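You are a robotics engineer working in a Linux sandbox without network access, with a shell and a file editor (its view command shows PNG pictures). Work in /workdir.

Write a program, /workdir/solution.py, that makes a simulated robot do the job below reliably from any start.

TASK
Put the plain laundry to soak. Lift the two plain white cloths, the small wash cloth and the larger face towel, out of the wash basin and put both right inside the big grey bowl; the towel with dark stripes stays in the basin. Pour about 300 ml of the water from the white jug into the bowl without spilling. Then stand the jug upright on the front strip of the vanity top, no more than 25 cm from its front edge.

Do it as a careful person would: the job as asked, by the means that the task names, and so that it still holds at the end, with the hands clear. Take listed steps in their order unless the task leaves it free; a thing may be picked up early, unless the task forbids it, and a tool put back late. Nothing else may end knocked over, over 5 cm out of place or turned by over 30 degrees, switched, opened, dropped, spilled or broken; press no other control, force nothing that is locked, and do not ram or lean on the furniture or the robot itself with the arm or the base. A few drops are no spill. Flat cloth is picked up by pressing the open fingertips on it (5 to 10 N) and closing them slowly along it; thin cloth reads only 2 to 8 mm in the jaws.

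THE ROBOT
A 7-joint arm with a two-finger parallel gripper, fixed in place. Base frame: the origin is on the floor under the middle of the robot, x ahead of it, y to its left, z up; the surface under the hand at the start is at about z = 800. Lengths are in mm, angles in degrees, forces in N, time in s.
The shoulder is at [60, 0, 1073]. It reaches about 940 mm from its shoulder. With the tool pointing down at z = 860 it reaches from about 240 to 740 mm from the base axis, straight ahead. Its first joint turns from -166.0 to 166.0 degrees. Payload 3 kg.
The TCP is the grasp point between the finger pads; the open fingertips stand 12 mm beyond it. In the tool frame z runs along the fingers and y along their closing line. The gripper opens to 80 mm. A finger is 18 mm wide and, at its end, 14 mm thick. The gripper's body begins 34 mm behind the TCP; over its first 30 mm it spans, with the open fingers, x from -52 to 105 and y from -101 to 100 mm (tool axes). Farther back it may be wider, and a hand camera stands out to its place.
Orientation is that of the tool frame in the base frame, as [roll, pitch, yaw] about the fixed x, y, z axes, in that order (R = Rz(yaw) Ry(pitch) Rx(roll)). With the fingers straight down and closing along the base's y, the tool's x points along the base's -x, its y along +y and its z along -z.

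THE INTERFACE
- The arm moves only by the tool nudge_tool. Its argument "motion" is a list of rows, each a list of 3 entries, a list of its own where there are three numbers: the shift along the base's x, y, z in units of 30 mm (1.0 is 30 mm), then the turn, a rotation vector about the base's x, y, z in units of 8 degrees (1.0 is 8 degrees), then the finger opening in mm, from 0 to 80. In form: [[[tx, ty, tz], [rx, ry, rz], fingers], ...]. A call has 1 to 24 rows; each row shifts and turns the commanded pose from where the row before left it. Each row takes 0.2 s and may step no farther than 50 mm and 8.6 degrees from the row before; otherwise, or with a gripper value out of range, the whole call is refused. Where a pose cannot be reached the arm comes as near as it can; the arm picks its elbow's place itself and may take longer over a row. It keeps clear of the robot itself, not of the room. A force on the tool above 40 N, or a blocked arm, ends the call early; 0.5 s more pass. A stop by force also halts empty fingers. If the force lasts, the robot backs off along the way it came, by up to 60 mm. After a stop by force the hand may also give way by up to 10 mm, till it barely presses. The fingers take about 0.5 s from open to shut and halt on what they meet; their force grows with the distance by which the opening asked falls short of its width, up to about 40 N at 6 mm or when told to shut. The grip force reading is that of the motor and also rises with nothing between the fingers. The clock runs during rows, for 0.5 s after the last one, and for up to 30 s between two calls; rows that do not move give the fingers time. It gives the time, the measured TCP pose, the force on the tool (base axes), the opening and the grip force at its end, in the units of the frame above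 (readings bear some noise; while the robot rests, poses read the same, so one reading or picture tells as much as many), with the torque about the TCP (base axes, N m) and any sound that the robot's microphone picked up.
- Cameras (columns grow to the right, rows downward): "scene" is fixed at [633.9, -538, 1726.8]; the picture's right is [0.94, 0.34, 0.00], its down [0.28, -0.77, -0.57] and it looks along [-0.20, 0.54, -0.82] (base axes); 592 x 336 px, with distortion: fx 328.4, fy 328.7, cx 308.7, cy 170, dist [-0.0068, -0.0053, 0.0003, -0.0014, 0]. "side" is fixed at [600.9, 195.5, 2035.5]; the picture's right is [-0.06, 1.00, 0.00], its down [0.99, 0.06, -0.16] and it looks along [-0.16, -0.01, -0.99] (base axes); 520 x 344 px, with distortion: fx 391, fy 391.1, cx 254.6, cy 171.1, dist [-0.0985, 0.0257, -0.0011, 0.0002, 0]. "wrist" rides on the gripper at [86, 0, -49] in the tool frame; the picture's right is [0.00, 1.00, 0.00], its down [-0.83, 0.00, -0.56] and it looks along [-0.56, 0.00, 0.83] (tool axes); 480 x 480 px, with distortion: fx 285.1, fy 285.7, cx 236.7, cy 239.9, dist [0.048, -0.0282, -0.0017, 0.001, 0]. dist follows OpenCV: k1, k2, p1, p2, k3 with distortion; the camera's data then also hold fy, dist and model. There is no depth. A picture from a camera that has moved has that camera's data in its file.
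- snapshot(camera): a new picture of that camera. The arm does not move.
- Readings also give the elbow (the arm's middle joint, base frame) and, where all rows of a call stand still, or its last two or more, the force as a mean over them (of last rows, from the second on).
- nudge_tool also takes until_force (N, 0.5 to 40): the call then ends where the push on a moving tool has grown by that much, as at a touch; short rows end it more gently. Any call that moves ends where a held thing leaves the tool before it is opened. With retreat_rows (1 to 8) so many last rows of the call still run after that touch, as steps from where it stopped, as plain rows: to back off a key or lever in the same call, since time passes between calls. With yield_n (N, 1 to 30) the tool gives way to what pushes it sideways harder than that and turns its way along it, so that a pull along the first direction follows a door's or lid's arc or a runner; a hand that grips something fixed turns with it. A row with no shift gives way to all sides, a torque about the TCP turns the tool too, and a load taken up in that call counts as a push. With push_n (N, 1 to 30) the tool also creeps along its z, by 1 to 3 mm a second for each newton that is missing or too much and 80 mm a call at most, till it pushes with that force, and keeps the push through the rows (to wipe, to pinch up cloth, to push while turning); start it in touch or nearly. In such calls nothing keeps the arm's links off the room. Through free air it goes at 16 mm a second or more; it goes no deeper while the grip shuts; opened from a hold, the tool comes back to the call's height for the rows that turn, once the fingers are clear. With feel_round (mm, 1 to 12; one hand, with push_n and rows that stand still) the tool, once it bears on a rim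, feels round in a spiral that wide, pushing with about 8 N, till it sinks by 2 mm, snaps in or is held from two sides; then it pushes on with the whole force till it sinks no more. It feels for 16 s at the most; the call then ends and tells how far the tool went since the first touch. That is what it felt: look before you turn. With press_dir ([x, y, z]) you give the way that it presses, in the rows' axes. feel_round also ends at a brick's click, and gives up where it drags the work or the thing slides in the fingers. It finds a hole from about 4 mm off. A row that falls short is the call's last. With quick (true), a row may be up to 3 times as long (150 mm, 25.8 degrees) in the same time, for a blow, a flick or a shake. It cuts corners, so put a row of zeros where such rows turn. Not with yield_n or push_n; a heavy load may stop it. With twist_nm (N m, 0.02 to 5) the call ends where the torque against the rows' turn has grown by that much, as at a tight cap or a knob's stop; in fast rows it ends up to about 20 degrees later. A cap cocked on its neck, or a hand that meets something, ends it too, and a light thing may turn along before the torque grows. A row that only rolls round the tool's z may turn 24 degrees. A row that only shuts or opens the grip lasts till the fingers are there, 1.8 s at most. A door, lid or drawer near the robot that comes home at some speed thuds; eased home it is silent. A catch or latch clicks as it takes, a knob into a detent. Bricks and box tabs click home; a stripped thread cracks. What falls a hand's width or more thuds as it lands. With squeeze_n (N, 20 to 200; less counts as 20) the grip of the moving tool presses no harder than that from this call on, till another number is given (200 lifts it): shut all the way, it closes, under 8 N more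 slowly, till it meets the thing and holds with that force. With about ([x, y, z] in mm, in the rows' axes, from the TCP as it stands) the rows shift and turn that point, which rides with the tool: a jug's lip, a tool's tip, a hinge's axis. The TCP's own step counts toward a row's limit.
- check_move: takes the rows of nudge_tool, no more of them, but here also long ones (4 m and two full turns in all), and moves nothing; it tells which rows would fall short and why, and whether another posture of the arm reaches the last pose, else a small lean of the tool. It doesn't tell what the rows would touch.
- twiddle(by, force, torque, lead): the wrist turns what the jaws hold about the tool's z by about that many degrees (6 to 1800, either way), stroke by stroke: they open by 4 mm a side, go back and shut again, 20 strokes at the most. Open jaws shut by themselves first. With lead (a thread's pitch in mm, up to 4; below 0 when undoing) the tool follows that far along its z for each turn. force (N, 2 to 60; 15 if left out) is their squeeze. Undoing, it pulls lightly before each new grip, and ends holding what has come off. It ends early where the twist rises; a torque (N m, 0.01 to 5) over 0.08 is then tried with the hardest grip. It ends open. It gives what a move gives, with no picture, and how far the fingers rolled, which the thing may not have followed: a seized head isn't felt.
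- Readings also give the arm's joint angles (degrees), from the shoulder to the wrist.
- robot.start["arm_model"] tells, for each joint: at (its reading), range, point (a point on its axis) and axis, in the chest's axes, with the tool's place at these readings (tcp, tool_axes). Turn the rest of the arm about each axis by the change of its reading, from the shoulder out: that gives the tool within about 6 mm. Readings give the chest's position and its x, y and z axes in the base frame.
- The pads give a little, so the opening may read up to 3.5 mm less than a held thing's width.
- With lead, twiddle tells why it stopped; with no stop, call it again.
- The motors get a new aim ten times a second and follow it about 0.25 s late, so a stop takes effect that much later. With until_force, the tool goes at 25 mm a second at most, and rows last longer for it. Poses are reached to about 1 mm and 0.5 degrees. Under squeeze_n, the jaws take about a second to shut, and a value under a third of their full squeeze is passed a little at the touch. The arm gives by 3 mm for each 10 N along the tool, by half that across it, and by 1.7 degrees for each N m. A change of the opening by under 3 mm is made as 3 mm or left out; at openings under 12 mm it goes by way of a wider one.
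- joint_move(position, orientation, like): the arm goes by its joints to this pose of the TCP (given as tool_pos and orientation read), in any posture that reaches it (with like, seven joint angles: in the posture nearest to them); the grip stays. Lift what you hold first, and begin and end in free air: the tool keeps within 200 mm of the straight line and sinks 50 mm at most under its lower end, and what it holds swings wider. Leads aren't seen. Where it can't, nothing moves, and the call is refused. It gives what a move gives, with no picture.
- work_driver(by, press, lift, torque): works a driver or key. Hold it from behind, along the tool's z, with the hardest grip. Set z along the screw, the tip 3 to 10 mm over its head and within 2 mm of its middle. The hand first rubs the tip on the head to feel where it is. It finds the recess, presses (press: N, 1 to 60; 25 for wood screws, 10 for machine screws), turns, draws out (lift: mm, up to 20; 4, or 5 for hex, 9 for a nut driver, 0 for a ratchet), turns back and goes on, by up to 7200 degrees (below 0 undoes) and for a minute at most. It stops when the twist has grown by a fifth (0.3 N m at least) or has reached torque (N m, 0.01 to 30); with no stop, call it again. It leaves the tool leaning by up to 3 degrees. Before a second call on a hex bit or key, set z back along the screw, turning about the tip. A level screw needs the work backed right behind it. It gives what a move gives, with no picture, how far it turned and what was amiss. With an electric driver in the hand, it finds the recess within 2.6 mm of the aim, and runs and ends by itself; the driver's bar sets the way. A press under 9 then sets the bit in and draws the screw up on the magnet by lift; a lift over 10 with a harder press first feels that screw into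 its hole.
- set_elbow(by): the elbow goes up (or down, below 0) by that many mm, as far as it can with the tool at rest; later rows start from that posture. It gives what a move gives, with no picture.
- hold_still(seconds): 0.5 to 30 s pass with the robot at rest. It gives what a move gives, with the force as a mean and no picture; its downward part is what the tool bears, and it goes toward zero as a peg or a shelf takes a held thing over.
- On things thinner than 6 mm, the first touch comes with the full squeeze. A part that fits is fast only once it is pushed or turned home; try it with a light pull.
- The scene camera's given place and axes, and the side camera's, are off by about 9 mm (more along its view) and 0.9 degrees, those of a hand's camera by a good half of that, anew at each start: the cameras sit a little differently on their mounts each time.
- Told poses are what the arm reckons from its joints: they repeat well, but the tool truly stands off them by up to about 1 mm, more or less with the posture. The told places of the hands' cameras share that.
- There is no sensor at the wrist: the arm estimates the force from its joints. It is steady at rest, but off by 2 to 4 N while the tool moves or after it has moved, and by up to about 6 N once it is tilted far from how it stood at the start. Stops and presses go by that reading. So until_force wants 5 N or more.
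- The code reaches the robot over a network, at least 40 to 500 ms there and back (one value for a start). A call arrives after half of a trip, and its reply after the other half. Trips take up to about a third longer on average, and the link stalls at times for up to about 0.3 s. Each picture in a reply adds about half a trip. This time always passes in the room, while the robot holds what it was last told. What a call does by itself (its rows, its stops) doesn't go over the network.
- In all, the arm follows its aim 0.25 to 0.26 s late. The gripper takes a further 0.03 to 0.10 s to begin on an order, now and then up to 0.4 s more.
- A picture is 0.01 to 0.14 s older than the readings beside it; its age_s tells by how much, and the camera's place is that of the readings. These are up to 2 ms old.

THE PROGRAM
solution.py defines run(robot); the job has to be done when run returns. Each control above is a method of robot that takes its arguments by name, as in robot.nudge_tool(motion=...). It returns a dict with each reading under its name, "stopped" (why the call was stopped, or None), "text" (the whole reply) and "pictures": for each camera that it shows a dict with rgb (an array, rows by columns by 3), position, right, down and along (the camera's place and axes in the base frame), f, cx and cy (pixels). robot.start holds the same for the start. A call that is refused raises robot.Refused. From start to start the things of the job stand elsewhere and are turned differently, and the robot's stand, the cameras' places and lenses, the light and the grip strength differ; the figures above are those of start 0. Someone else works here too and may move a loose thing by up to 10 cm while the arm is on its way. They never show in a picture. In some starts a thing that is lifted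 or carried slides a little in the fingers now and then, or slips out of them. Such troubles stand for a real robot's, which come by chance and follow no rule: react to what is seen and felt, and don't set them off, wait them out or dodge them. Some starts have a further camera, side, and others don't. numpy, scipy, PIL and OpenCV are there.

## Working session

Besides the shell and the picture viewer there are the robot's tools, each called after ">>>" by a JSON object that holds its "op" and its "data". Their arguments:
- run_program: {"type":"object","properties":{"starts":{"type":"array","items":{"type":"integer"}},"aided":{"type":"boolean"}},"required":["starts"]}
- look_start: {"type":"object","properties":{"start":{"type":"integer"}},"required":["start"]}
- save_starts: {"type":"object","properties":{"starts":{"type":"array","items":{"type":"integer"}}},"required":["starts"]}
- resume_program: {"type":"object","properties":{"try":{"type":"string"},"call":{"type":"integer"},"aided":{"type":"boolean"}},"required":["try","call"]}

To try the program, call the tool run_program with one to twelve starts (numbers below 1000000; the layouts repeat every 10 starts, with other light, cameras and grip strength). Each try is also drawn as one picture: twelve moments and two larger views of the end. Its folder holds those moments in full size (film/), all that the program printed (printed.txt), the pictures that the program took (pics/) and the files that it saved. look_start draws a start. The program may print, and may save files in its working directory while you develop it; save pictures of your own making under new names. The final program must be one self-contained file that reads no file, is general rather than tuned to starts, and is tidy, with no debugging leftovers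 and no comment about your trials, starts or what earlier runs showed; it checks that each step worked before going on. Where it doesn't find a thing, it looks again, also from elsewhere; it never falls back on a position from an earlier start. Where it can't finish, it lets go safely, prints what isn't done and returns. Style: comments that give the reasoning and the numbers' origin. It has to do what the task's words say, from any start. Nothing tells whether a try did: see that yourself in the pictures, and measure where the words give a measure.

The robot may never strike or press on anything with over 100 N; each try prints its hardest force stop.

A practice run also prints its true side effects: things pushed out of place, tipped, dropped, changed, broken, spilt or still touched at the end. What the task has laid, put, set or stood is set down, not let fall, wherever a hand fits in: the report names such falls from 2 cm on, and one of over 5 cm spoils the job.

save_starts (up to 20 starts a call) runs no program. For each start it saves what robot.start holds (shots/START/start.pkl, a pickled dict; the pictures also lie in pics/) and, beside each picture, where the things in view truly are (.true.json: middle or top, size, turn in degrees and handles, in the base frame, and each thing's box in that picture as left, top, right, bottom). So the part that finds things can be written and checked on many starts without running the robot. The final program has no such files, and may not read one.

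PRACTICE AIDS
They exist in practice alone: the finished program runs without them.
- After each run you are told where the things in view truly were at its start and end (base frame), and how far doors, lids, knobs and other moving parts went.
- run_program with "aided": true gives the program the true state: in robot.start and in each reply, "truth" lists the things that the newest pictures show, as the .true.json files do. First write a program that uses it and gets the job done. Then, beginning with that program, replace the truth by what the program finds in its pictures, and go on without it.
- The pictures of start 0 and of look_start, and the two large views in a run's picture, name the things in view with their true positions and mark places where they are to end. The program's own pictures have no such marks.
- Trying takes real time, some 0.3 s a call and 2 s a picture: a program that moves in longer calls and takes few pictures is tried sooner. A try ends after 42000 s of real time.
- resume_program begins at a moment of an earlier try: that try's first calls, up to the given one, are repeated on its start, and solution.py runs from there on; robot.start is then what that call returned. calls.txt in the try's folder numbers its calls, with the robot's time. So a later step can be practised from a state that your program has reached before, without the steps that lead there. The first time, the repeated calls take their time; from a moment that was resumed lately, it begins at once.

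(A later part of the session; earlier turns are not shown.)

```bash
cd /workdir && sed -n 1000,1457p solution.py
```

```text
    """Looks down on the front of the top, stretch by stretch."""
    for along in (0, -220, 200, -600):
        place = into_base(arm.room.vanity, [170, along, 70])
        view = arm.look(place, 500, arm.bearing(place), 15)
        foot = spot_jug(arm, view, place, 330) if view else None
        if foot is not None:
            return foot
    raise GiveUp("the white jug was not found standing on the top")


def measure_jug(arm, foot, calibrate=False):
    """Looks into the jug from several sides. Notes its pose and gives the millilitres in it."""
    room = arm.room
    # (distance, side, slant): at a slant of 27 degrees the far wall shows down to the bottom.
    stations = [(240, -50, 27), (240, 60, 27)]
    if calibrate:
        stations = [(430, 0, 12), (280, -45, 50), (240, -80, 27), (250, 20, 0), (240, 130, 27)]
    for attempt in range(4):
        foot = at_height(foot[:2], room.top)
        room.jug = pose(foot) if room.jug is None else pose(foot, room.jug[:3, :3])
        views = [arm.look(foot + [0, 0, 100], distance, arm.bearing(foot) + side + 15 * attempt,
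                          slant) for distance, side, slant in stations]
        views = [view for view in views if view]
        feet = [spot_jug(arm, view, foot, 130) for view in views]
        if len(views) >= max(2, len(stations) - 1) and all(f is not None for f in feet):
            yaw, mount = 0.0, arm.mount
            for _ in range(2):          # the second fit knows where the spout is
                jug, mount, share = fit_rim(views, feet, yaw, mount, calibrate)
                score, yaw = jug_heading(views, jug[:3, 3])
                jug, feet = pose(jug[:3, 3], turn("z", yaw)), [jug[:3, 3]] * len(views)
            levels = [water_line(view, jug) for view in views
                      if abs(view.pose[2, 2] + np.cos(np.radians(27))) < 0.03]
            levels = [level for level in levels if level is not None]
            # Had it been moved between the views, one of them would not show the fitted rim.
            if share > 0.15 and score > 0.3 and levels and np.ptp(levels) < 3:
                room.jug, arm.mount = jug, mount
                return jug_volume(np.mean(levels))
        foot = search_jug(arm)
    raise GiveUp("the jug and its water level could not be measured")


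def follow_jug(arm):
    """Makes sure by a glance that the jug still stands where the arm's paths allow for it."""
    foot = arm.room.jug[:3, 3]
    view = arm.look(foot + [0, 0, 100], 400, arm.bearing(foot), 20)
    seen = spot_jug(arm, view, foot, 130) if view else None
    if seen is None or np.linalg.norm(seen - foot) > 8:
        measure_jug(arm, search_jug(arm) if seen is None else seen)


def survey(arm):
    room = arm.room
    views, overview = [find_bowl(arm)], arm.picture("scene")
    find_vanity(arm, views)
    foot = spot_jug(arm, views[-1], into_base(room.vanity, [170, 0, 0]), 400)
    measure_jug(arm, search_jug(arm) if foot is None else foot, calibrate=True)
    # The jug's foot tells the top's height; with that and the camera's true mounting, the
    # first pictures give bowl and vanity to a few millimetres.
    room.top = room.jug[2, 3]
    for view in views:
        view.remount(arm.mount)
    _, room.bowl = match_bowl(views[:1], [*room.bowl[:2, 3], room.top], 40)
    if not place_vanity(room, views):
        find_vanity(arm, views)
    aim_scene_camera(arm, overview)


# ------------------------------------------------------------------------------------------
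# Step 2: laundry
# ------------------------------------------------------------------------------------------

CARRY_HEIGHT = 440.0    # a towel held near its middle hangs 200 mm; the bowl is 150 high
CLOTH_OPENING = 70.0
CLOTH_BITE = 28.0       # the TCP goes this far into a heap: deep enough for its top piece only
STRIPED_SIDE = 100.0    # the crumpled striped towel reaches no farther to the side of its stripes,
STRIPED_END = 210.0     # and no farther than this along its length
PILE_HEIGHTS = 55.0, 85.0   # to which one cloth, and two, pile up under the fingers
SWINGS = 0, 18, -18     # a second look is taken from a side, where gloss and shadows differ


def scan(arm, middle, half, highest, distance, yaw, slant):
    """The heap round a place in the vanity frame, from four views set in a diamond."""
    target = into_base(arm.room.vanity, middle)
    for swing in SWINGS:
        views = [arm.look(target + ring(ahead, yaw + swing), distance, yaw + swing, slant, sideways)
                 for ahead, sideways in ((-75, 0), (0, 13), (60, 0), (0, -13))]
        if all(views):
            return Heap(views, arm.room, grid(middle[:2], half, CELL), highest)
    raise GiveUp("the hand camera could not get a view of the laundry")


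def scan_basin(arm, swing):
    """The heap in the basin and the place of the stripes on it."""
    for further in SWINGS:
        heap = scan(arm, [*BASIN_MIDDLE, -80], BASIN_HALF + 40, 110, 460,
                    heading(arm.room.vanity[:, 0]) + swing + further, 28)
        stripes = heap.stripes()
        if stripes is not None:
            return heap, stripes
    raise GiveUp("the striped towel is not to be seen in the basin")


def scan_way(arm, swing):
    """What lies between basin and bowl, seen from the basin's side, in under the bowl's rim."""
    bowl = into_frame(arm.room.vanity, arm.room.bowl[:3, 3])[:2]
    middle = at_height((bowl + BASIN_MIDDLE) / 2, 0.0)
    yaw = arm.bearing(into_base(arm.room.vanity, middle)) + np.copysign(80, bowl[1])
    return scan(arm, middle, 210, 100, 400, yaw + swing, 15)


def scan_bowl(arm, swing):
    """The heap in the bowl. Aiming 60 mm beyond its middle keeps it out from behind the fingers."""
    bearing = arm.bearing(arm.room.bowl[:, 3]) + swing
    target = arm.room.bowl[:3, 3] + ring(60.0, bearing, 40.0)
    return scan(arm, into_frame(arm.room.vanity, target), 260, 200, 500, bearing, 14)


def plan_pinch(arm, heap, spot):
    """Poses high up, above the spot, and in the cloth; None if out of reach. The fingers should
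    close across a ridge and get well into it, but never astride the bowl's rim; the hand leans
    where reach or a wall call for that."""
    room, bearing = arm.room, arm.bearing(spot)
    high = spot + ring(120.0, heading(room.bowl[:3, 3] - spot))
    high[2] = room.top + CARRY_HEIGHT
    # Held up this high, the hand cannot point straight down beyond 560 mm from the shoulder.
    stretch = max(np.linalg.norm((high - arm.model.points[0])[:2]) - 530, 0) / 5
    tips = np.array([[x, side * (CLOTH_OPENING / 2 + y), FINGERTIP]
                     for side, x, y in product((-1, 1), (-9, 9), (0, 14))])
    leans = [(0, 0), (0, 36), *product((0, 40, -40), (12, 24)), (90, 12), (-90, 12), (180, 20)]
    plans, costs = [], []
    for (side, lean), spin in product(leans, range(-90, 181, 15)):
        axes = leaning(bearing + side, lean, bearing + spin)
        ends = spot + tips @ axes.T
        ground = room.ground(ends)
        if room.ground(spot) - ground.min() > BOWL_HEIGHT / 2:
            continue
        # Thin cloth is pressed against the ground: the way down ends by force, 3 mm before this.
        bite = min(CLOTH_BITE, (ends[:, 2] - ground).min() / -axes[2, 2] + 3)
        if bite < -FINGERTIP - 10:      # a fingertip would bear on something beside the cloth
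            continue
        pinch = pose(spot + bite * axes[:, 2], axes)
        plans.append([pose(high, leaning(arm.bearing(high), stretch, bearing + spin)),
                      pinch @ pose([0, 0, -120]), pinch])
        ridge = spot[2] - heap.top[heap.cells(ends)][:, 2].mean()
        costs.append(0.25 * lean + abs(spin - 30) / 30 - 2 * bite - ridge)
    if not plans:
        return None
    rated = arm.rate(plans, costs)
    if rated.min() > arm.rate(plans, costs, with_jug=False).min() + 12:
        move_jug_aside(arm, spot)
        rated = arm.rate(plans, costs)
    return plans[rated.argmin()] if np.isfinite(rated.min()) else None


def lay_cloth(arm, height):
    """Lowers the hanging cloth into the bowl's middle till the TCP is that high over its bottom,
    and lets go. False if the cloth was lost on the way."""
    for _ in range(3):
        low = arm.room.bowl[:3, 3] + [0, 0, height]
        spins = arm.bearing(low) + np.arange(-90, 181, 15)
        plans = [[raised(p, arm.room.top + CARRY_HEIGHT - low[2]), p]
                 for p in (pose(low, leaning(0, 0, spin)) for spin in spins)]
        over, down = plans[arm.choose(plans, abs(spins - split_pose(arm.pose)[6]) / 10,
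                                      "lay the cloth down")]
        arrived = arm.move([over], mm=32)
        if not arm.holding:
            return False
        if arrived and not follow_bowl(arm):
            break
    else:
        raise GiveUp("the way of the cloth was blocked")
    if arm.move([raised(down, 25)], mm=28):
        arm.move([down], until_force=10)
    if arm.holding and gap(arm.pose, down)[0] > 45:
        raise GiveUp("the cloth could not be lowered")
    arm.grip(CLOTH_OPENING)
    arm.opening = 80.0
    arm.move([raised(down, arm.room.top + 260 - down[2, 3])], mm=28)
    return True


def carry_cloth(arm, heap, spot, height):
    """Takes the cloth at spot into the bowl. False if it was missed or slipped on the way."""
    plan = plan_pinch(arm, heap, spot)
    if plan is None:
        return False
    high, above, pinch = plan
    arm.opening = CLOTH_OPENING
    if not arm.travel(high):
        raise GiveUp("there is no free way to the cloth")
    if arm.move([above, pinch @ pose([0, 0, -22])], mm=32):
        arm.move([pinch], until_force=7)
        arm.grip(0)
        arm.way_back = [high, above, pinch]
    arm.move([above, high] if arm.holding else [above], mm=28)
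    if arm.holding:
        arm.reading = arm.robot.hold_still(seconds=1.0)     # the wet cloth drips into the basin
        if lay_cloth(arm, height):
            return True
    arm.grip(80)
    return False


def move_laundry(arm):
    """Carries plain cloth till none is seen in the basin, on the way, or over the bowl's rim.
    Counting trips would not do, as one pinch may take both cloths."""
    room = arm.room
    heap, stripes = scan_basin(arm, 0)
    # The plain cloths lie on the side where the heap reaches farthest from the stripes.
    far_end = heap.top[heap.cloth][heap.away_from(stripes)[heap.cloth].argmax()]
    plain_side = ring(1.0, heading(far_end - stripes))

    def plain_hold(heap):
        beyond = (((heap.top - stripes) @ plain_side > STRIPED_SIDE)
                  | (heap.away_from(stripes) > STRIPED_END))
        return heap.best_hold(beyond & (outside_bowl(room.bowl, heap.top) > 15))

    pile, misses, swing = PILE_HEIGHTS[0], 0, 0
    for _ in range(8):
        spot = plain_hold(heap)
        if spot is None:
            find_bowl(arm)
            heap = scan_way(arm, swing)
            spot = plain_hold(heap)
        if spot is None:
            heap = scan_bowl(arm, swing)
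            spot = heap.over_rim(room.bowl)
            soaking = heap.cloth & (outside_bowl(room.bowl, heap.top) < 0)
            if spot is None and soaking.any():
                return
        if spot is not None and carry_cloth(arm, heap, spot, pile):
            pile = PILE_HEIGHTS[1]
        else:
            misses += 1
            swing = SWINGS[misses % len(SWINGS)]
        follow_jug(arm)
        heap, stripes = scan_basin(arm, swing)
    raise GiveUp("the plain cloths could not all be got into the bowl")


# ------------------------------------------------------------------------------------------
# Step 3: water
# ------------------------------------------------------------------------------------------

WANTED = 300.0
LIP = np.array([JUG_RIM + SPOUT, 0.0, JUG_HEIGHT])
JUG_OPENING = 36.0      # leaves 16 mm to each side of the wall, and 10 mm to the handle
JUG_BITES = 24.0, 14.0  # 24 leaves 8 mm from rim to hand; 14 lets the hand overhang the bowl
POUR_CLEARANCE = 28.0   # between the jug's lowest point and the bowl's rim
STRIP_MIDDLE = 125.0    # of the 250 mm front strip: jug and handle are then wholly within it
CARRY_PACE = {"mm": 25, "degrees": 5}   # gentle enough for the water to slosh by a few mm only
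# The jug's gauge: the millilitres that stay in it at a tilt. They follow from its cone, with the
# water standing 4 to 8 mm over the lip when it stops running.
STAYS, AT_TILT = [0, 66, 132, 208, 343, 600, 1000], [84.0, 77.1, 71.3, 65.3, 58.8, 47.0, 25.0]


def rim_grip(bite, side, flip):
    """The hand's pose in the jug frame. The round handle would swivel between flat pads, and
    the body is too wide for the jaws, so they take the wall from above, beside the handle. There
    the inner finger stays dry, and the weight bears on the pads' faces rather than on friction."""
    azimuth = 180 + 22 * side
    cone = np.degrees(np.arctan(JUG_SLOPE))
    height = JUG_HEIGHT - bite
    return pose(ring(JUG_INSIDE + JUG_SLOPE * height + JUG_WALL / 2, azimuth, height),
                turn("z", azimuth) @ turn("y", cone) @ turn("z", 90 * flip) @ DOWN)


def pouring(room, aim, tilt):
    """The jug's pose with its lip over the bowl's middle and its bottom just clear of the rim."""
    axes = turn("z", aim) @ turn("y", tilt)
    lip_over_bottom = max((axes @ (LIP - [JUG_INSIDE + JUG_WALL, 0, 0]))[2], 0)
    lip = room.bowl[:3, 3] + [0, 0, BOWL_HEIGHT + POUR_CLEARANCE + lip_over_bottom]
    return pose(lip - axes @ LIP, axes)


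def plan_pour(arm, tilt):
    """The grip, and the direction to pour in, that suit the arm best from taking to tilting."""
    room = arm.room
    options, plans, costs = [], [], []
    for bite, side, flip, aim in product(JUG_BITES, (1, -1), (1, -1), range(0, 360, 20)):
        grip = rim_grip(bite, side, flip)
        taking = [raised(room.jug, by) @ grip for by in (130, 0, BOWL_HEIGHT + POUR_CLEARANCE)]
        tilting = [pouring(room, aim, share * tilt) @ grip for share in (0, 0.5, 1)]
        options.append((grip, aim))
        plans.append(taking + tilting)
        costs.append(abs(split_pose(tilting[0])[6] - split_pose(taking[0])[6]) / 15 - 2 * bite)
    best = arm.choose(plans, costs, "take the jug and tilt it over the bowl", with_jug=False)
    return options[best]


def check_hold(arm, hold):
    """The hold as it is now, as the jug may have slid; the old one if the picture is unclear."""
    seen, share = fit_hold(arm.picture(), arm.pose, hold)
    return seen if share > 0.5 else hold


def release_jug(arm):
    arm.grip(JUG_OPENING)
    arm.move([raised(arm.pose, 90)], mm=20)
    arm.opening = 80.0


def set_jug_down(arm, stand):
    """Lowers the hand to the pose stand, till the top bears the jug, and lets go."""
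    if arm.holding and arm.move([raised(stand, 15)], mm=20):
        arm.move([raised(stand, -6)], until_force=7)
    release_jug(arm)


def take_jug(arm, hold):
    """Grips the jug and lifts it clear of the top. Gives the hold as the camera then sees it,
    or None, with the jug standing and the hand clear, if it was not there or did not stay in."""
    room = arm.room
    grip = room.jug @ hold
    if not arm.travel(raised(grip, 130)):
        raise GiveUp("there is no free way to the jug")
    foot = spot_jug(arm, arm.picture(), room.jug[:3, 3], 130)
    if foot is None or np.linalg.norm(foot - room.jug[:3, 3]) > 7:
        return None
    arm.opening = JUG_OPENING
    # From 10 mm over the rim on, a touch can only mean that the jug is not where it was seen.
    if (arm.move([raised(grip, max(JUG_BITES) + FINGERTIP + 10)], mm=25)
            and arm.move([grip], until_force=8)):
        seen, share = fit_hold(arm.picture(), arm.pose, hold)
        if share > 0.4 and gap(seen, hold)[0] < 8:
            arm.grip(0)
            arm.way_back = [raised(grip, by) for by in (200, 25, -5)]
            if arm.holding and arm.move([raised(grip, 20)], mm=7) and arm.width < 8:
                return check_hold(arm, seen)
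    set_jug_down(arm, grip)
    return None


def stand_jug(arm, hold, abreast):
    """Stands the jug in the middle of the front strip, as nearly abreast of a place as it can."""
    room = arm.room
    if not arm.holding:
        release_jug(arm)
        return
    hold = check_hold(arm, hold)
    level = (arm.pose @ np.linalg.inv(hold))[2, 3] - room.top
    along = into_frame(room.vanity, abreast)[1]
    jugs, costs = [], []
    for shift, spin in product(range(-120, 241, 40), range(-90, 91, 30)):
        foot = into_base(room.vanity, [STRIP_MIDDLE, along + shift, 0])
        if outside_bowl(room.bowl, foot) > HANDLE_OUT + 40:
            jugs.append(pose(foot, turn("z", spin) @ room.jug[:3, :3]))
            costs.append(abs(shift) / 20 + abs(spin) / 15)
    best = arm.choose([[raised(jug, by) @ hold for by in (level, 0, 90)] for jug in jugs], costs,
                      "stand the jug on the front strip", with_jug=False)
    if not arm.move([raised(jugs[best], level) @ hold], **CARRY_PACE) and arm.holding:
        raise GiveUp("the jug's way to the front strip was blocked")
    room.jug = jugs[best]
    set_jug_down(arm, room.jug @ check_hold(arm, hold))


def tilt_over_bowl(arm, grip, hold, aim, tilt):
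    """Carries the jug over the bowl, pours, and rights it. Gives the hold, and whether it has
    poured: it does not if the jug has slid so far from the intended grip as to need a new one."""
    room = arm.room
    start = pouring(room, aim, 0) @ hold
    if not arm.move([raised(arm.pose, start[2, 3] - arm.pose[2, 3]), start], **CARRY_PACE):
        return hold, False
    hold = check_hold(arm, hold)
    slid, turned = gap(hold, grip)
    if not arm.holding or slid > 15 or turned > 15:
        return hold, False
    follow_bowl(arm)

    def tilt_through(first, last, per_row):
        return arm.move([pouring(room, aim, angle) @ hold for angle in np.linspace(
            first, last, int(abs(last - first) / per_row) + 2)[1:]], **CARRY_PACE)

    # Briskly till shortly before the water reaches the lip, then at 6 degrees a second, which
    # keeps the stream under 130 ml a second and within the spout. The last degrees are a move of
    # their own: it starts from the measured pose, and so takes out the arm's give.
    first_drop = np.interp(np.interp(-tilt, np.negative(AT_TILT), STAYS) + WANTED, STAYS, AT_TILT)
    poured = (tilt_through(0, first_drop - 9, 4) and tilt_through(first_drop - 9, tilt - 2, 1.2)
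              and tilt_through(tilt - 2, tilt, 1.2))
    if poured:
        arm.reading = arm.robot.hold_still(seconds=3.5)     # the stream dies away
    reached = np.degrees(np.arccos(min((arm.pose @ np.linalg.inv(hold))[2, 2], 1)))
    if arm.holding and not tilt_through(reached, 0, 4.5) and arm.holding:
        raise GiveUp("the jug could not be righted")
    return hold, poured and arm.holding


def move_jug_aside(arm, spot):
    """Clears the forearm's way to a spot in the basin: 180 mm along the front strip, on the side
    away from the bowl, is wider than half the forearm and the jug with its handle."""
    room = arm.room
    side = np.sign((spot - room.bowl[:3, 3]) @ room.vanity[:3, 1])
    for _ in range(3):
        hold = take_jug(arm, plan_pour(arm, 0)[0])
        if hold is not None:
            stand_jug(arm, hold, spot + 180 * side * room.vanity[:3, 1])
        measure_jug(arm, room.jug[:3, 3])
        if hold is not None:
            return


def pour_water(arm):
    """Pours, stands the jug and looks into it, till the wanted amount is out of it and it is on
    the front strip. Finding its rim, round and at the right height, shows that it is upright."""
    room = arm.room
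    full = measure_jug(arm, room.jug[:3, 3])
    tilt = planned = np.interp(full - WANTED, STAYS, AT_TILT)
    for _ in range(6):
        follow_bowl(arm)
        grip, aim = plan_pour(arm, tilt)
        hold, poured = take_jug(arm, grip), False
        if hold is not None:
            if tilt > 0:
                hold, poured = tilt_over_bowl(arm, grip, hold, aim, tilt)
            stand_jug(arm, hold, room.jug[:3, 3])
        left = measure_jug(arm, room.jug[:3, 3])
        from_edge = into_frame(room.vanity, room.jug[:3, 3])[0]
        print(f"{full - left:.0f} of the jug's {full:.0f} ml are poured, "
              f"and it stands {from_edge:.0f} mm from the front edge.")
        if full - left > WANTED - 30:           # 30 ml are twice the error of the readings
            tilt = 0.0
            if abs(from_edge - STRIP_MIDDLE) < STRIP_MIDDLE - JUG_RIM:
                return
        elif poured:                            # top up, by 70 ml at a time at the most
            tilt += min(planned - np.interp(left, STAYS, AT_TILT), 6.0)
    raise GiveUp("six goes with the jug were not enough")


# ------------------------------------------------------------------------------------------
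# The job
# ------------------------------------------------------------------------------------------

def let_go(arm):
    """Puts what is still held back where it was taken, and lifts the hand clear of everything."""
    if arm.holding:
        high, above, down = arm.way_back
        upright = pose([*arm.pose[:2, 3], max(arm.pose[2, 3], high[2, 3])], high[:3, :3])
        if arm.move([upright, high, above], **CARRY_PACE):
            arm.move([down], until_force=8)
        else:                           # blocked: set it down on whatever is underneath
            arm.move([raised(arm.pose, arm.room.top - arm.pose[2, 3])], until_force=8)
        arm.grip(JUG_OPENING)
        arm.move([arm.pose @ pose([0, 0, -90])], mm=20)
    arm.travel(arm.at_ease(arm.bearing(arm.pose[:, 3])))


def run(robot):
    arm = Arm(robot, Room())
    still_to_do = ["the plain cloths into the bowl", "300 ml poured, the jug on the front strip"]
    try:
        survey(arm)
        move_laundry(arm)
        print("The plain cloths are in the bowl, and the striped towel is still in the basin.")
        del still_to_do[0]
        pour_water(arm)
    except (GiveUp, robot.Refused) as reason:
        print(f"Not done or not confirmed: {'; '.join(still_to_do)}. Reason: {reason}.")
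    let_go(arm)
```

>>> {"op": "run_program", "data": {"starts": [100,101,102,103,104,105,106,107,108,109], "aided": false}}

```text
start 100: the program ran to its end; ended at 172 s after 101 calls; force stops 0; side effects: none; picture: runs/018_start100/film.png
truly, at the start (base frame, mm): small wash cloth middle [757.0, 257.0, 718.0], its own corners [[728.0, 151.0, 761.0], [799.0, 206.0, 726.0], [744.0, 366.0, 698.0], [779.0, 371.0, 696.0]], 26% lying open; soaking bowl middle [438.0, -58.0, 878.0], turned -89.0 degrees; white face towel middle [745.0, 305.0, 725.0], its own corners [[851.0, 358.0, 760.0], [753.0, 374.0, 709.0], [608.0, 283.0, 722.0], [623.0, 344.0, 714.0]], 21% lying open; white jug middle [416.0, 364.0, 875.0], turned -131.0 degrees; front strip of the vanity top top [383.0, 191.0, 803.0], turned -89.0 degrees
truly, at the end (base frame, mm): small wash cloth middle [436.0, -71.0, 829.0], its own corners [[402.0, -93.0, 809.0], [457.0, -110.0, 840.0], [411.0, -26.0, 813.0], [444.0, -38.0, 810.0]], 15% lying open; soaking bowl middle [438.0, -58.0, 878.0], turned -89.0 degrees; white face towel middle [443.0, -48.0, 844.0], its own corners [[472.0, -54.0, 819.0], [433.0, 6.0, 809.0], [350.0, -97.0, 810.0], [386.0, -74.0, 814.0]], 13% lying open; white jug middle [366.0, 359.0, 875.0], turned -130.0 degrees; front strip of the vanity top top [383.0, 191.0, 803.0], turned -89.0 degrees
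truly, parts that move: tap lever turns from 0 (shut) to 25 (open) degrees: -0 at the start, -0 to -0 on the way, -0 at the end; tap swivel turns from -45 (shut) to 45 (open) degrees: 31 at the start, 31 to 31 on the way, 31 at the end
The plain cloths are in the bowl, and the striped towel is still in the basin.
305 of the jug's 409 ml are poured, and it stands 129 mm from the front edge.

start 101: the program ran to its end; ended at 186 s after 99 calls; force stops 0; side effects: none; picture: runs/018_start101/film.png
truly, at the start (base frame, mm): small wash cloth middle [675.0, -417.0, 715.0], its own corners [[582.0, -475.0, 758.0], [671.0, -483.0, 722.0], [739.0, -328.0, 694.0], [769.0, -348.0, 693.0]], 26% lying open; soaking bowl middle [227.0, -433.0, 874.0], turned -132.0 degrees; white face towel middle [700.0, -374.0, 721.0], its own corners [[813.0, -407.0, 756.0], [752.0, -329.0, 705.0], [583.0, -298.0, 718.0], [635.0, -262.0, 711.0]], 21% lying open; white jug middle [380.0, -173.0, 872.0], turned -106.0 degrees; front strip of the vanity top top [355.0, -213.0, 799.0], turned -132.0 degrees
truly, at the end (base frame, mm): small wash cloth middle [274.0, -434.0, 814.0], its own corners [[353.0, -467.0, 806.0], [259.0, -537.0, 806.0], [259.0, -349.0, 806.0], [295.0, -372.0, 805.0]], 31% lying open; soaking bowl middle [227.0, -433.0, 874.0], turned -132.0 degrees; white face towel middle [231.0, -430.0, 839.0], its own corners [[222.0, -438.0, 820.0], [251.0, -396.0, 822.0], [143.0, -382.0, 806.0], [164.0, -414.0, 805.0]], 16% lying open; white jug middle [414.0, -151.0, 872.0], turned -106.0 degrees; front strip of the vanity top top [355.0, -213.0, 799.0], turned -132.0 degrees
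truly, parts that move: dryer switch slides from 0 (shut) to 12 (open) mm: -0 at the start, -0 to -0 on the way, -0 at the end; tap lever turns from 0 (shut) to 25 (open) degrees: -0 at the start, -0 to -0 on the way, -0 at the end; tap swivel turns from -45 (shut) to 45 (open) degrees: 31 at the start, 31 to 31 on the way, 31 at the end
The plain cloths are in the bowl, and the striped towel is still in the basin.
305 of the jug's 383 ml are poured, and it stands 125 mm from the front edge.

start 102: the program ran to its end; ended at 230 s after 122 calls; force stops 0; side effects: none; picture: runs/018_start102/film.png
truly, at the start (base frame, mm): small wash cloth middle [852.0, 84.0, 715.0], its own corners [[814.0, -19.0, 758.0], [890.0, 29.0, 723.0], [849.0, 194.0, 695.0], [884.0, 196.0, 693.0]], 26% lying open; soaking bowl middle [507.0, -202.0, 875.0], turned -94.0 degrees; white face towel middle [845.0, 133.0, 722.0], its own corners [[955.0, 176.0, 757.0], [859.0, 201.0, 706.0], [707.0, 122.0, 719.0], [726.0, 182.0, 711.0]], 21% lying open; white jug middle [527.0, 242.0, 872.0], turned 90.0 degrees; front strip of the vanity top top [475.0, 50.0, 800.0], turned -94.0 degrees
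truly, at the end (base frame, mm): small wash cloth middle [519.0, -204.0, 861.0], its own corners [[543.0, -262.0, 818.0], [535.0, -200.0, 893.0], [471.0, -159.0, 847.0], [528.0, -181.0, 857.0]], 20% lying open; soaking bowl middle [507.0, -202.0, 875.0], turned -94.0 degrees; white face towel middle [510.0, -198.0, 829.0], its own corners [[500.0, -186.0, 805.0], [504.0, -170.0, 812.0], [431.0, -236.0, 807.0], [488.0, -235.0, 806.0]], 12% lying open; white jug middle [481.0, 244.0, 872.0], turned 90.0 degrees; front strip of the vanity top top [475.0, 50.0, 800.0], turned -94.0 degrees
truly, parts that move: tap lever turns from 0 (shut) to 25 (open) degrees: -0 at the start, -0 to -0 on the way, -0 at the end; tap swivel turns from -45 (shut) to 45 (open) degrees: 31 at the start, 31 to 31 on the way, 31 at the end; hand wash pump slides from 0 (shut) to 11 (open) mm: -0 at the start, -0 to -0 on the way, -0 at the end
The plain cloths are in the bowl, and the striped towel is still in the basin.
310 of the jug's 380 ml are poured, and it stands 124 mm from the front edge.

start 103: the program ran to its end; ended at 248 s after 115 calls; force stops 0; side effects: none; picture: runs/018_start103/film.png
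truly, at the start (base frame, mm): small wash cloth middle [781.0, 86.0, 718.0], its own corners [[754.0, -20.0, 761.0], [825.0, 35.0, 725.0], [767.0, 195.0, 697.0], [802.0, 200.0, 696.0]], 26% lying open; soaking bowl middle [468.0, -234.0, 877.0], turned -88.0 degrees; white face towel middle [769.0, 134.0, 725.0], its own corners [[874.0, 188.0, 759.0], [776.0, 203.0, 709.0], [633.0, 109.0, 722.0], [646.0, 171.0, 714.0]], 21% lying open; white jug middle [361.0, 166.0, 875.0], turned 91.0 degrees; front strip of the vanity top top [409.0, 14.0, 802.0], turned -88.0 degrees
truly, at the end (base frame, mm): small wash cloth middle [467.0, -249.0, 829.0], its own corners [[442.0, -295.0, 809.0], [476.0, -255.0, 837.0], [443.0, -222.0, 826.0], [453.0, -218.0, 808.0]], 15% lying open; soaking bowl middle [468.0, -234.0, 877.0], turned -88.0 degrees; white face towel middle [468.0, -224.0, 844.0], its own corners [[472.0, -213.0, 816.0], [459.0, -166.0, 809.0], [371.0, -262.0, 809.0], [416.0, -267.0, 810.0]], 15% lying open; white jug middle [392.0, 238.0, 875.0], turned 99.0 degrees; front strip of the vanity top top [409.0, 14.0, 802.0], turned -88.0 degrees; dryer switch middle [688.0, 541.0, 1187.0], slid to -0.0 (shut 0.0, open 12.0); dryer plug middle [585.0, 607.0, 1254.0], turned 2.0 degrees
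truly, parts that move: dryer switch slides from 0 (shut) to 12 (open) mm: -0 at the start, -0 to -0 on the way, -0 at the end; tap lever turns from 0 (shut) to 25 (open) degrees: -0 at the start, -0 to -0 on the way, -0 at the end; tap swivel turns from -45 (shut) to 45 (open) degrees: 31 at the start, 31 to 31 on the way, 31 at the end; hand wash pump slides from 0 (shut) to 11 (open) mm: -0 at the start, -0 to -0 on the way, -0 at the end
The plain cloths are in the bowl, and the striped towel is still in the basin.
-2 of the jug's 385 ml are poured, and it stands 117 mm from the front edge.
310 of the jug's 385 ml are poured, and it stands 124 mm from the front edge.

start 104: the program ran to its end; ended at 215 s after 122 calls; force stops 0; side effects: none; picture: runs/018_start104/film.png
truly, at the start (base frame, mm): small wash cloth middle [781.0, 55.0, 725.0], its own corners [[742.0, -47.0, 768.0], [818.0, 0.0, 732.0], [779.0, 165.0, 704.0], [814.0, 166.0, 703.0]], 26% lying open; soaking bowl middle [433.0, -228.0, 884.0], turned -95.0 degrees; white face towel middle [774.0, 104.0, 731.0], its own corners [[885.0, 146.0, 766.0], [789.0, 172.0, 715.0], [636.0, 94.0, 728.0], [656.0, 154.0, 720.0]], 21% lying open; white jug middle [392.0, 117.0, 882.0], turned -6.0 degrees; front strip of the vanity top top [403.0, 25.0, 809.0], turned -95.0 degrees
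truly, at the end (base frame, mm): small wash cloth middle [436.0, -229.0, 869.0], its own corners [[408.0, -240.0, 870.0], [480.0, -254.0, 862.0], [423.0, -159.0, 837.0], [417.0, -213.0, 866.0]], 17% lying open; soaking bowl middle [433.0, -228.0, 884.0], turned -95.0 degrees; white face towel middle [441.0, -221.0, 833.0], its own corners [[439.0, -230.0, 815.0], [421.0, -178.0, 815.0], [353.0, -240.0, 815.0], [404.0, -283.0, 815.0]], 17% lying open; white jug middle [427.0, 114.0, 882.0], turned -5.0 degrees; front strip of the vanity top top [403.0, 25.0, 809.0], turned -95.0 degrees
truly, parts that move: tap lever turns from 0 (shut) to 25 (open) degrees: -0 at the start, -0 to -0 on the way, -0 at the end; tap swivel turns from -45 (shut) to 45 (open) degrees: 31 at the start, 31 to 31 on the way, 31 at the end; hand wash pump slides from 0 (shut) to 11 (open) mm: -0 at the start, -0 to -0 on the way, -0 at the end
The plain cloths are in the bowl, and the striped towel is still in the basin.
316 of the jug's 405 ml are poured, and it stands 127 mm from the front edge.

start 105: the program ran to its end; ended at 195 s after 131 calls; force stops 0; side effects: none; picture: runs/018_start105/film.png
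truly, at the start (base frame, mm): small wash cloth middle [755.0, 221.0, 707.0], its own corners [[737.0, 113.0, 750.0], [802.0, 174.0, 714.0], [731.0, 328.0, 686.0], [765.0, 336.0, 685.0]], 26% lying open; soaking bowl middle [470.0, -126.0, 866.0], turned -83.0 degrees; white face towel middle [739.0, 268.0, 713.0], its own corners [[838.0, 331.0, 748.0], [740.0, 337.0, 697.0], [605.0, 231.0, 710.0], [613.0, 293.0, 703.0]], 21% lying open; white jug middle [364.0, 167.0, 864.0], turned -27.0 degrees; front strip of the vanity top top [391.0, 116.0, 791.0], turned -83.0 degrees; rubber basin plug middle [623.0, -263.0, 807.0], turned -83.0 degrees; bar of soap middle [628.0, -363.0, 816.0], turned -83.0 degrees
truly, at the end (base frame, mm): small wash cloth middle [478.0, -142.0, 819.0], its own corners [[442.0, -187.0, 798.0], [494.0, -148.0, 824.0], [444.0, -87.0, 798.0], [481.0, -95.0, 798.0]], 15% lying open; soaking bowl middle [470.0, -126.0, 866.0], turned -83.0 degrees; white face towel middle [478.0, -110.0, 829.0], its own corners [[507.0, -133.0, 802.0], [454.0, -55.0, 800.0], [374.0, -106.0, 798.0], [422.0, -157.0, 800.0]], 16% lying open; white jug middle [386.0, 203.0, 864.0], turned -28.0 degrees; front strip of the vanity top top [391.0, 116.0, 791.0], turned -83.0 degrees
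truly, parts that move: tap lever turns from 0 (shut) to 25 (open) degrees: -0 at the start, -0 to -0 on the way, -0 at the end; tap swivel turns from -45 (shut) to 45 (open) degrees: 31 at the start, 31 to 31 on the way, 31 at the end
The plain cloths are in the bowl, and the striped towel is still in the basin.
-4 of the jug's 405 ml are poured, and it stands 103 mm from the front edge.
0 of the jug's 405 ml are poured, and it stands 113 mm from the front edge.
299 of the jug's 405 ml are poured, and it stands 125 mm from the front edge.

start 106: the program ran to its end; ended at 179 s after 105 calls; force stops 0; side effects: none; picture: runs/018_start106/film.png
truly, at the start (base frame, mm): small wash cloth middle [605.0, 528.0, 718.0], its own corners [[651.0, 428.0, 761.0], [670.0, 516.0, 725.0], [525.0, 603.0, 697.0], [549.0, 630.0, 696.0]], 26% lying open; soaking bowl middle [563.0, 81.0, 877.0], turned -49.0 degrees; white face towel middle [565.0, 558.0, 725.0], its own corners [[613.0, 666.0, 759.0], [527.0, 616.0, 708.0], [475.0, 452.0, 722.0], [447.0, 509.0, 714.0]], 21% lying open; white jug middle [254.0, 463.0, 875.0], turned 83.0 degrees; front strip of the vanity top top [361.0, 238.0, 802.0], turned -49.0 degrees
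truly, at the end (base frame, mm): small wash cloth middle [573.0, 74.0, 831.0], its own corners [[578.0, 47.0, 809.0], [607.0, 89.0, 825.0], [504.0, 110.0, 814.0], [572.0, 118.0, 809.0]], 16% lying open; soaking bowl middle [563.0, 81.0, 877.0], turned -49.0 degrees; white face towel middle [562.0, 97.0, 838.0], its own corners [[603.0, 92.0, 808.0], [523.0, 127.0, 809.0], [485.0, 28.0, 809.0], [555.0, 37.0, 808.0]], 16% lying open; white jug middle [235.0, 410.0, 875.0], turned 48.0 degrees; front strip of the vanity top top [361.0, 238.0, 802.0], turned -49.0 degrees
truly, parts that move: tap lever turns from 0 (shut) to 25 (open) degrees: -0 at the start, -0 to -0 on the way, -0 at the end; tap swivel turns from -45 (shut) to 45 (open) degrees: 31 at the start, 31 to 31 on the way, 31 at the end; hand wash pump slides from 0 (shut) to 11 (open) mm: -0 at the start, -0 to -0 on the way, -0 at the end
The plain cloths are in the bowl, and the striped towel is still in the basin.
310 of the jug's 399 ml are poured, and it stands 128 mm from the front edge.

start 107: the program ran to its end; ended at 227 s after 126 calls; force stops 0; side effects: none; picture: runs/018_start107/film.png
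truly, at the start (base frame, mm): small wash cloth middle [393.0, 704.0, 722.0], its own corners [[456.0, 614.0, 765.0], [459.0, 704.0, 729.0], [301.0, 764.0, 701.0], [319.0, 794.0, 700.0]], 26% lying open; soaking bowl middle [433.0, 257.0, 881.0], turned -39.0 degrees; white face towel middle [349.0, 726.0, 729.0], its own corners [[375.0, 841.0, 763.0], [301.0, 776.0, 713.0], [279.0, 606.0, 726.0], [241.0, 656.0, 718.0]], 21% lying open; white jug middle [160.0, 538.0, 879.0], turned 153.0 degrees; front strip of the vanity top top [207.0, 374.0, 806.0], turned -39.0 degrees
truly, at the end (base frame, mm): small wash cloth middle [448.0, 241.0, 834.0], its own corners [[430.0, 208.0, 813.0], [476.0, 283.0, 832.0], [389.0, 256.0, 821.0], [438.0, 275.0, 812.0]], 14% lying open; soaking bowl middle [433.0, 257.0, 881.0], turned -39.0 degrees; white face towel middle [420.0, 262.0, 839.0], its own corners [[477.0, 272.0, 815.0], [397.0, 289.0, 818.0], [350.0, 187.0, 815.0], [426.0, 192.0, 812.0]], 19% lying open; white jug middle [-19.0, 543.0, 879.0], turned 153.0 degrees; front strip of the vanity top top [207.0, 374.0, 806.0], turned -39.0 degrees
truly, parts that move: tap lever turns from 0 (shut) to 25 (open) degrees: -0 at the start, -0 to -0 on the way, -0 at the end; tap swivel turns from -45 (shut) to 45 (open) degrees: 31 at the start, 31 to 31 on the way, 31 at the end
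The plain cloths are in the bowl, and the striped towel is still in the basin.
303 of the jug's 385 ml are poured, and it stands 124 mm from the front edge.

start 108: the program ran to its end; ended at 196 s after 115 calls; force stops 0; side effects: none; picture: runs/018_start108/film.png
truly, at the start (base frame, mm): small wash cloth middle [759.0, 149.0, 725.0], its own corners [[728.0, 44.0, 768.0], [800.0, 96.0, 733.0], [749.0, 258.0, 705.0], [784.0, 262.0, 703.0]], 26% lying open; soaking bowl middle [433.0, -159.0, 885.0], turned -90.0 degrees; white face towel middle [749.0, 197.0, 732.0], its own corners [[856.0, 247.0, 767.0], [759.0, 266.0, 716.0], [612.0, 178.0, 729.0], [628.0, 239.0, 721.0]], 21% lying open; white jug middle [328.0, 252.0, 882.0], turned -28.0 degrees; front strip of the vanity top top [385.0, 92.0, 810.0], turned -90.0 degrees
truly, at the end (base frame, mm): small wash cloth middle [490.0, -110.0, 827.0], its own corners [[534.0, -80.0, 816.0], [544.0, -188.0, 816.0], [407.0, -57.0, 821.0], [517.0, -30.0, 840.0]], 29% lying open; soaking bowl middle [433.0, -159.0, 885.0], turned -90.0 degrees; white face towel middle [432.0, -155.0, 849.0], its own corners [[439.0, -182.0, 822.0], [416.0, -128.0, 820.0], [359.0, -195.0, 817.0], [406.0, -191.0, 816.0]], 14% lying open; white jug middle [396.0, 252.0, 882.0], turned -29.0 degrees; front strip of the vanity top top [385.0, 92.0, 810.0], turned -90.0 degrees
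truly, parts that move: dryer switch slides from 0 (shut) to 12 (open) mm: -0 at the start, -0 to -0 on the way, -0 at the end; tap lever turns from 0 (shut) to 25 (open) degrees: -0 at the start, -0 to -0 on the way, -0 at the end; tap swivel turns from -45 (shut) to 45 (open) degrees: 31 at the start, 31 to 31 on the way, 31 at the end; hand wash pump slides from 0 (shut) to 11 (open) mm: -0 at the start, -0 to -0 on the way, -0 at the end
The plain cloths are in the bowl, and the striped towel is still in the basin.
301 of the jug's 378 ml are poured, and it stands 125 mm from the front edge.

start 109: the program ran to its end; ended at 160 s after 100 calls; force stops 0; side effects: none; picture: runs/018_start109/film.png
truly, at the start (base frame, mm): small wash cloth middle [564.0, -539.0, 713.0], its own corners [[463.0, -583.0, 756.0], [551.0, -604.0, 721.0], [641.0, -461.0, 693.0], [667.0, -485.0, 691.0]], 26% lying open; soaking bowl middle [118.0, -489.0, 873.0], turned -140.0 degrees; white face towel middle [595.0, -500.0, 720.0], its own corners [[702.0, -550.0, 755.0], [653.0, -463.0, 704.0], [491.0, -408.0, 717.0], [548.0, -381.0, 709.0]], 21% lying open; white jug middle [361.0, -190.0, 870.0], turned 31.0 degrees; front strip of the vanity top top [278.0, -290.0, 798.0], turned -140.0 degrees
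truly, at the end (base frame, mm): small wash cloth middle [91.0, -505.0, 825.0], its own corners [[87.0, -523.0, 804.0], [129.0, -513.0, 846.0], [121.0, -467.0, 805.0], [115.0, -497.0, 804.0]], 18% lying open; soaking bowl middle [118.0, -489.0, 873.0], turned -140.0 degrees; white face towel middle [126.0, -474.0, 836.0], its own corners [[127.0, -485.0, 821.0], [128.0, -413.0, 807.0], [127.0, -399.0, 807.0], [63.0, -460.0, 827.0]], 14% lying open; white jug middle [375.0, -205.0, 870.0], turned 31.0 degrees; front strip of the vanity top top [278.0, -290.0, 798.0], turned -140.0 degrees
truly, parts that move: dryer switch slides from 0 (shut) to 12 (open) mm: -0 at the start, -0 to -0 on the way, -0 at the end; tap lever turns from 0 (shut) to 25 (open) degrees: -0 at the start, -0 to -0 on the way, -0 at the end; tap swivel turns from -45 (shut) to 45 (open) degrees: 31 at the start, 31 to 31 on the way, 31 at the end; hand wash pump slides from 0 (shut) to 11 (open) mm: -0 at the start, -0 to -0 on the way, -0 at the end
The plain cloths are in the bowl, and the striped towel is still in the basin.
310 of the jug's 401 ml are poured, and it stands 125 mm from the front edge.
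```

```bash
cd /workdir && ls runs/018_start105 && tail -75 runs/018_start105/calls.txt | cut -c1-230; echo ------; tail -55 runs/018_start103/calls.txt | cut -c1-230
```

```text
calls.txt
film
film.png
pics
printed.txt
solution.py
57 86.3 s snapshot
58 89.4 s nudge_tool
59 89.5 s snapshot
60 90.9 s nudge_tool
61 90.9 s snapshot
62 92.2 s nudge_tool
63 92.2 s snapshot
64 93.5 s nudge_tool
65 93.6 s snapshot
66 97.0 s nudge_tool
67 97.1 s snapshot
68 101.0 s nudge_tool
69 101.0 s snapshot
70 101.6 s snapshot
71 103.4 s nudge_tool
72 103.4 s snapshot
73 104.8 s nudge_tool
74 107.2 s nudge_tool
75 107.3 s snapshot
76 108.6 s nudge_tool
77 109.8 s nudge_tool
78 109.8 s snapshot
79 111.0 s nudge_tool
80 112.0 s nudge_tool
81 113.5 s nudge_tool
82 117.1 s nudge_tool
83 117.3 s snapshot
84 121.2 s nudge_tool
85 121.2 s snapshot
86 121.8 s snapshot
87 123.8 s nudge_tool
88 123.8 s snapshot
89 125.3 s nudge_tool
90 127.7 s nudge_tool
91 127.8 s snapshot
92 128.9 s nudge_tool
93 130.1 s nudge_tool
94 130.1 s snapshot
95 131.4 s nudge_tool
96 132.4 s nudge_tool
97 133.9 s nudge_tool
98 137.5 s nudge_tool
99 137.5 s snapshot
100 141.4 s nudge_tool
101 141.5 s snapshot
102 142.1 s snapshot
103 144.1 s nudge_tool
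104 144.1 s snapshot
105 145.5 s nudge_tool
106 147.9 s nudge_tool
107 148.0 s snapshot
108 149.2 s nudge_tool
109 150.3 s nudge_tool
110 150.4 s snapshot
111 156.0 s nudge_tool
112 156.8 s nudge_tool
113 156.8 s snapshot
114 157.1 s snapshot
115 160.4 s nudge_tool
116 165.2 s nudge_tool
117 166.2 s nudge_tool
118 170.3 s hold_still
119 174.2 s nudge_tool
120 174.3 s snapshot
121 178.6 s nudge_tool
122 178.6 s snapshot
123 181.2 s nudge_tool
124 182.7 s nudge_tool
125 183.8 s nudge_tool
126 185.4 s nudge_tool
127 188.8 s nudge_tool
128 188.8 s snapshot
129 192.7 s nudge_tool
130 192.8 s snapshot
131 194.5 s nudge_tool
------
61 134.0 s nudge_tool
62 134.4 s snapshot
63 136.7 s nudge_tool
64 137.2 s snapshot
65 139.0 s nudge_tool
66 139.5 s snapshot
67 144.2 s nudge_tool
68 144.7 s snapshot
69 149.2 s nudge_tool
70 149.7 s snapshot
71 150.9 s snapshot
72 156.2 s nudge_tool
73 156.6 s snapshot
74 158.6 s nudge_tool
75 161.5 s nudge_tool
76 162.0 s snapshot
77 163.7 s nudge_tool
78 166.1 s nudge_tool
79 166.6 s snapshot
80 168.9 s nudge_tool
81 170.3 s nudge_tool
82 172.4 s nudge_tool
83 174.1 s nudge_tool
84 174.5 s snapshot
85 179.0 s nudge_tool
86 179.5 s snapshot
87 180.8 s snapshot
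88 185.7 s nudge_tool
89 186.2 s snapshot
90 188.3 s nudge_tool
91 191.2 s nudge_tool
92 191.7 s snapshot
93 193.7 s nudge_tool
94 195.4 s nudge_tool
95 195.9 s snapshot
96 201.9 s nudge_tool
97 202.4 s snapshot
98 203.4 s snapshot
99 207.6 s nudge_tool
100 213.0 s nudge_tool
101 214.6 s nudge_tool
102 219.1 s hold_still
103 223.6 s nudge_tool
104 224.1 s snapshot
105 228.9 s nudge_tool
106 229.4 s snapshot
107 232.6 s nudge_tool
108 234.5 s nudge_tool
109 236.0 s nudge_tool
110 238.1 s nudge_tool
111 240.2 s nudge_tool
112 240.7 s snapshot
113 245.2 s nudge_tool
114 245.7 s snapshot
115 248.1 s nudge_tool
```

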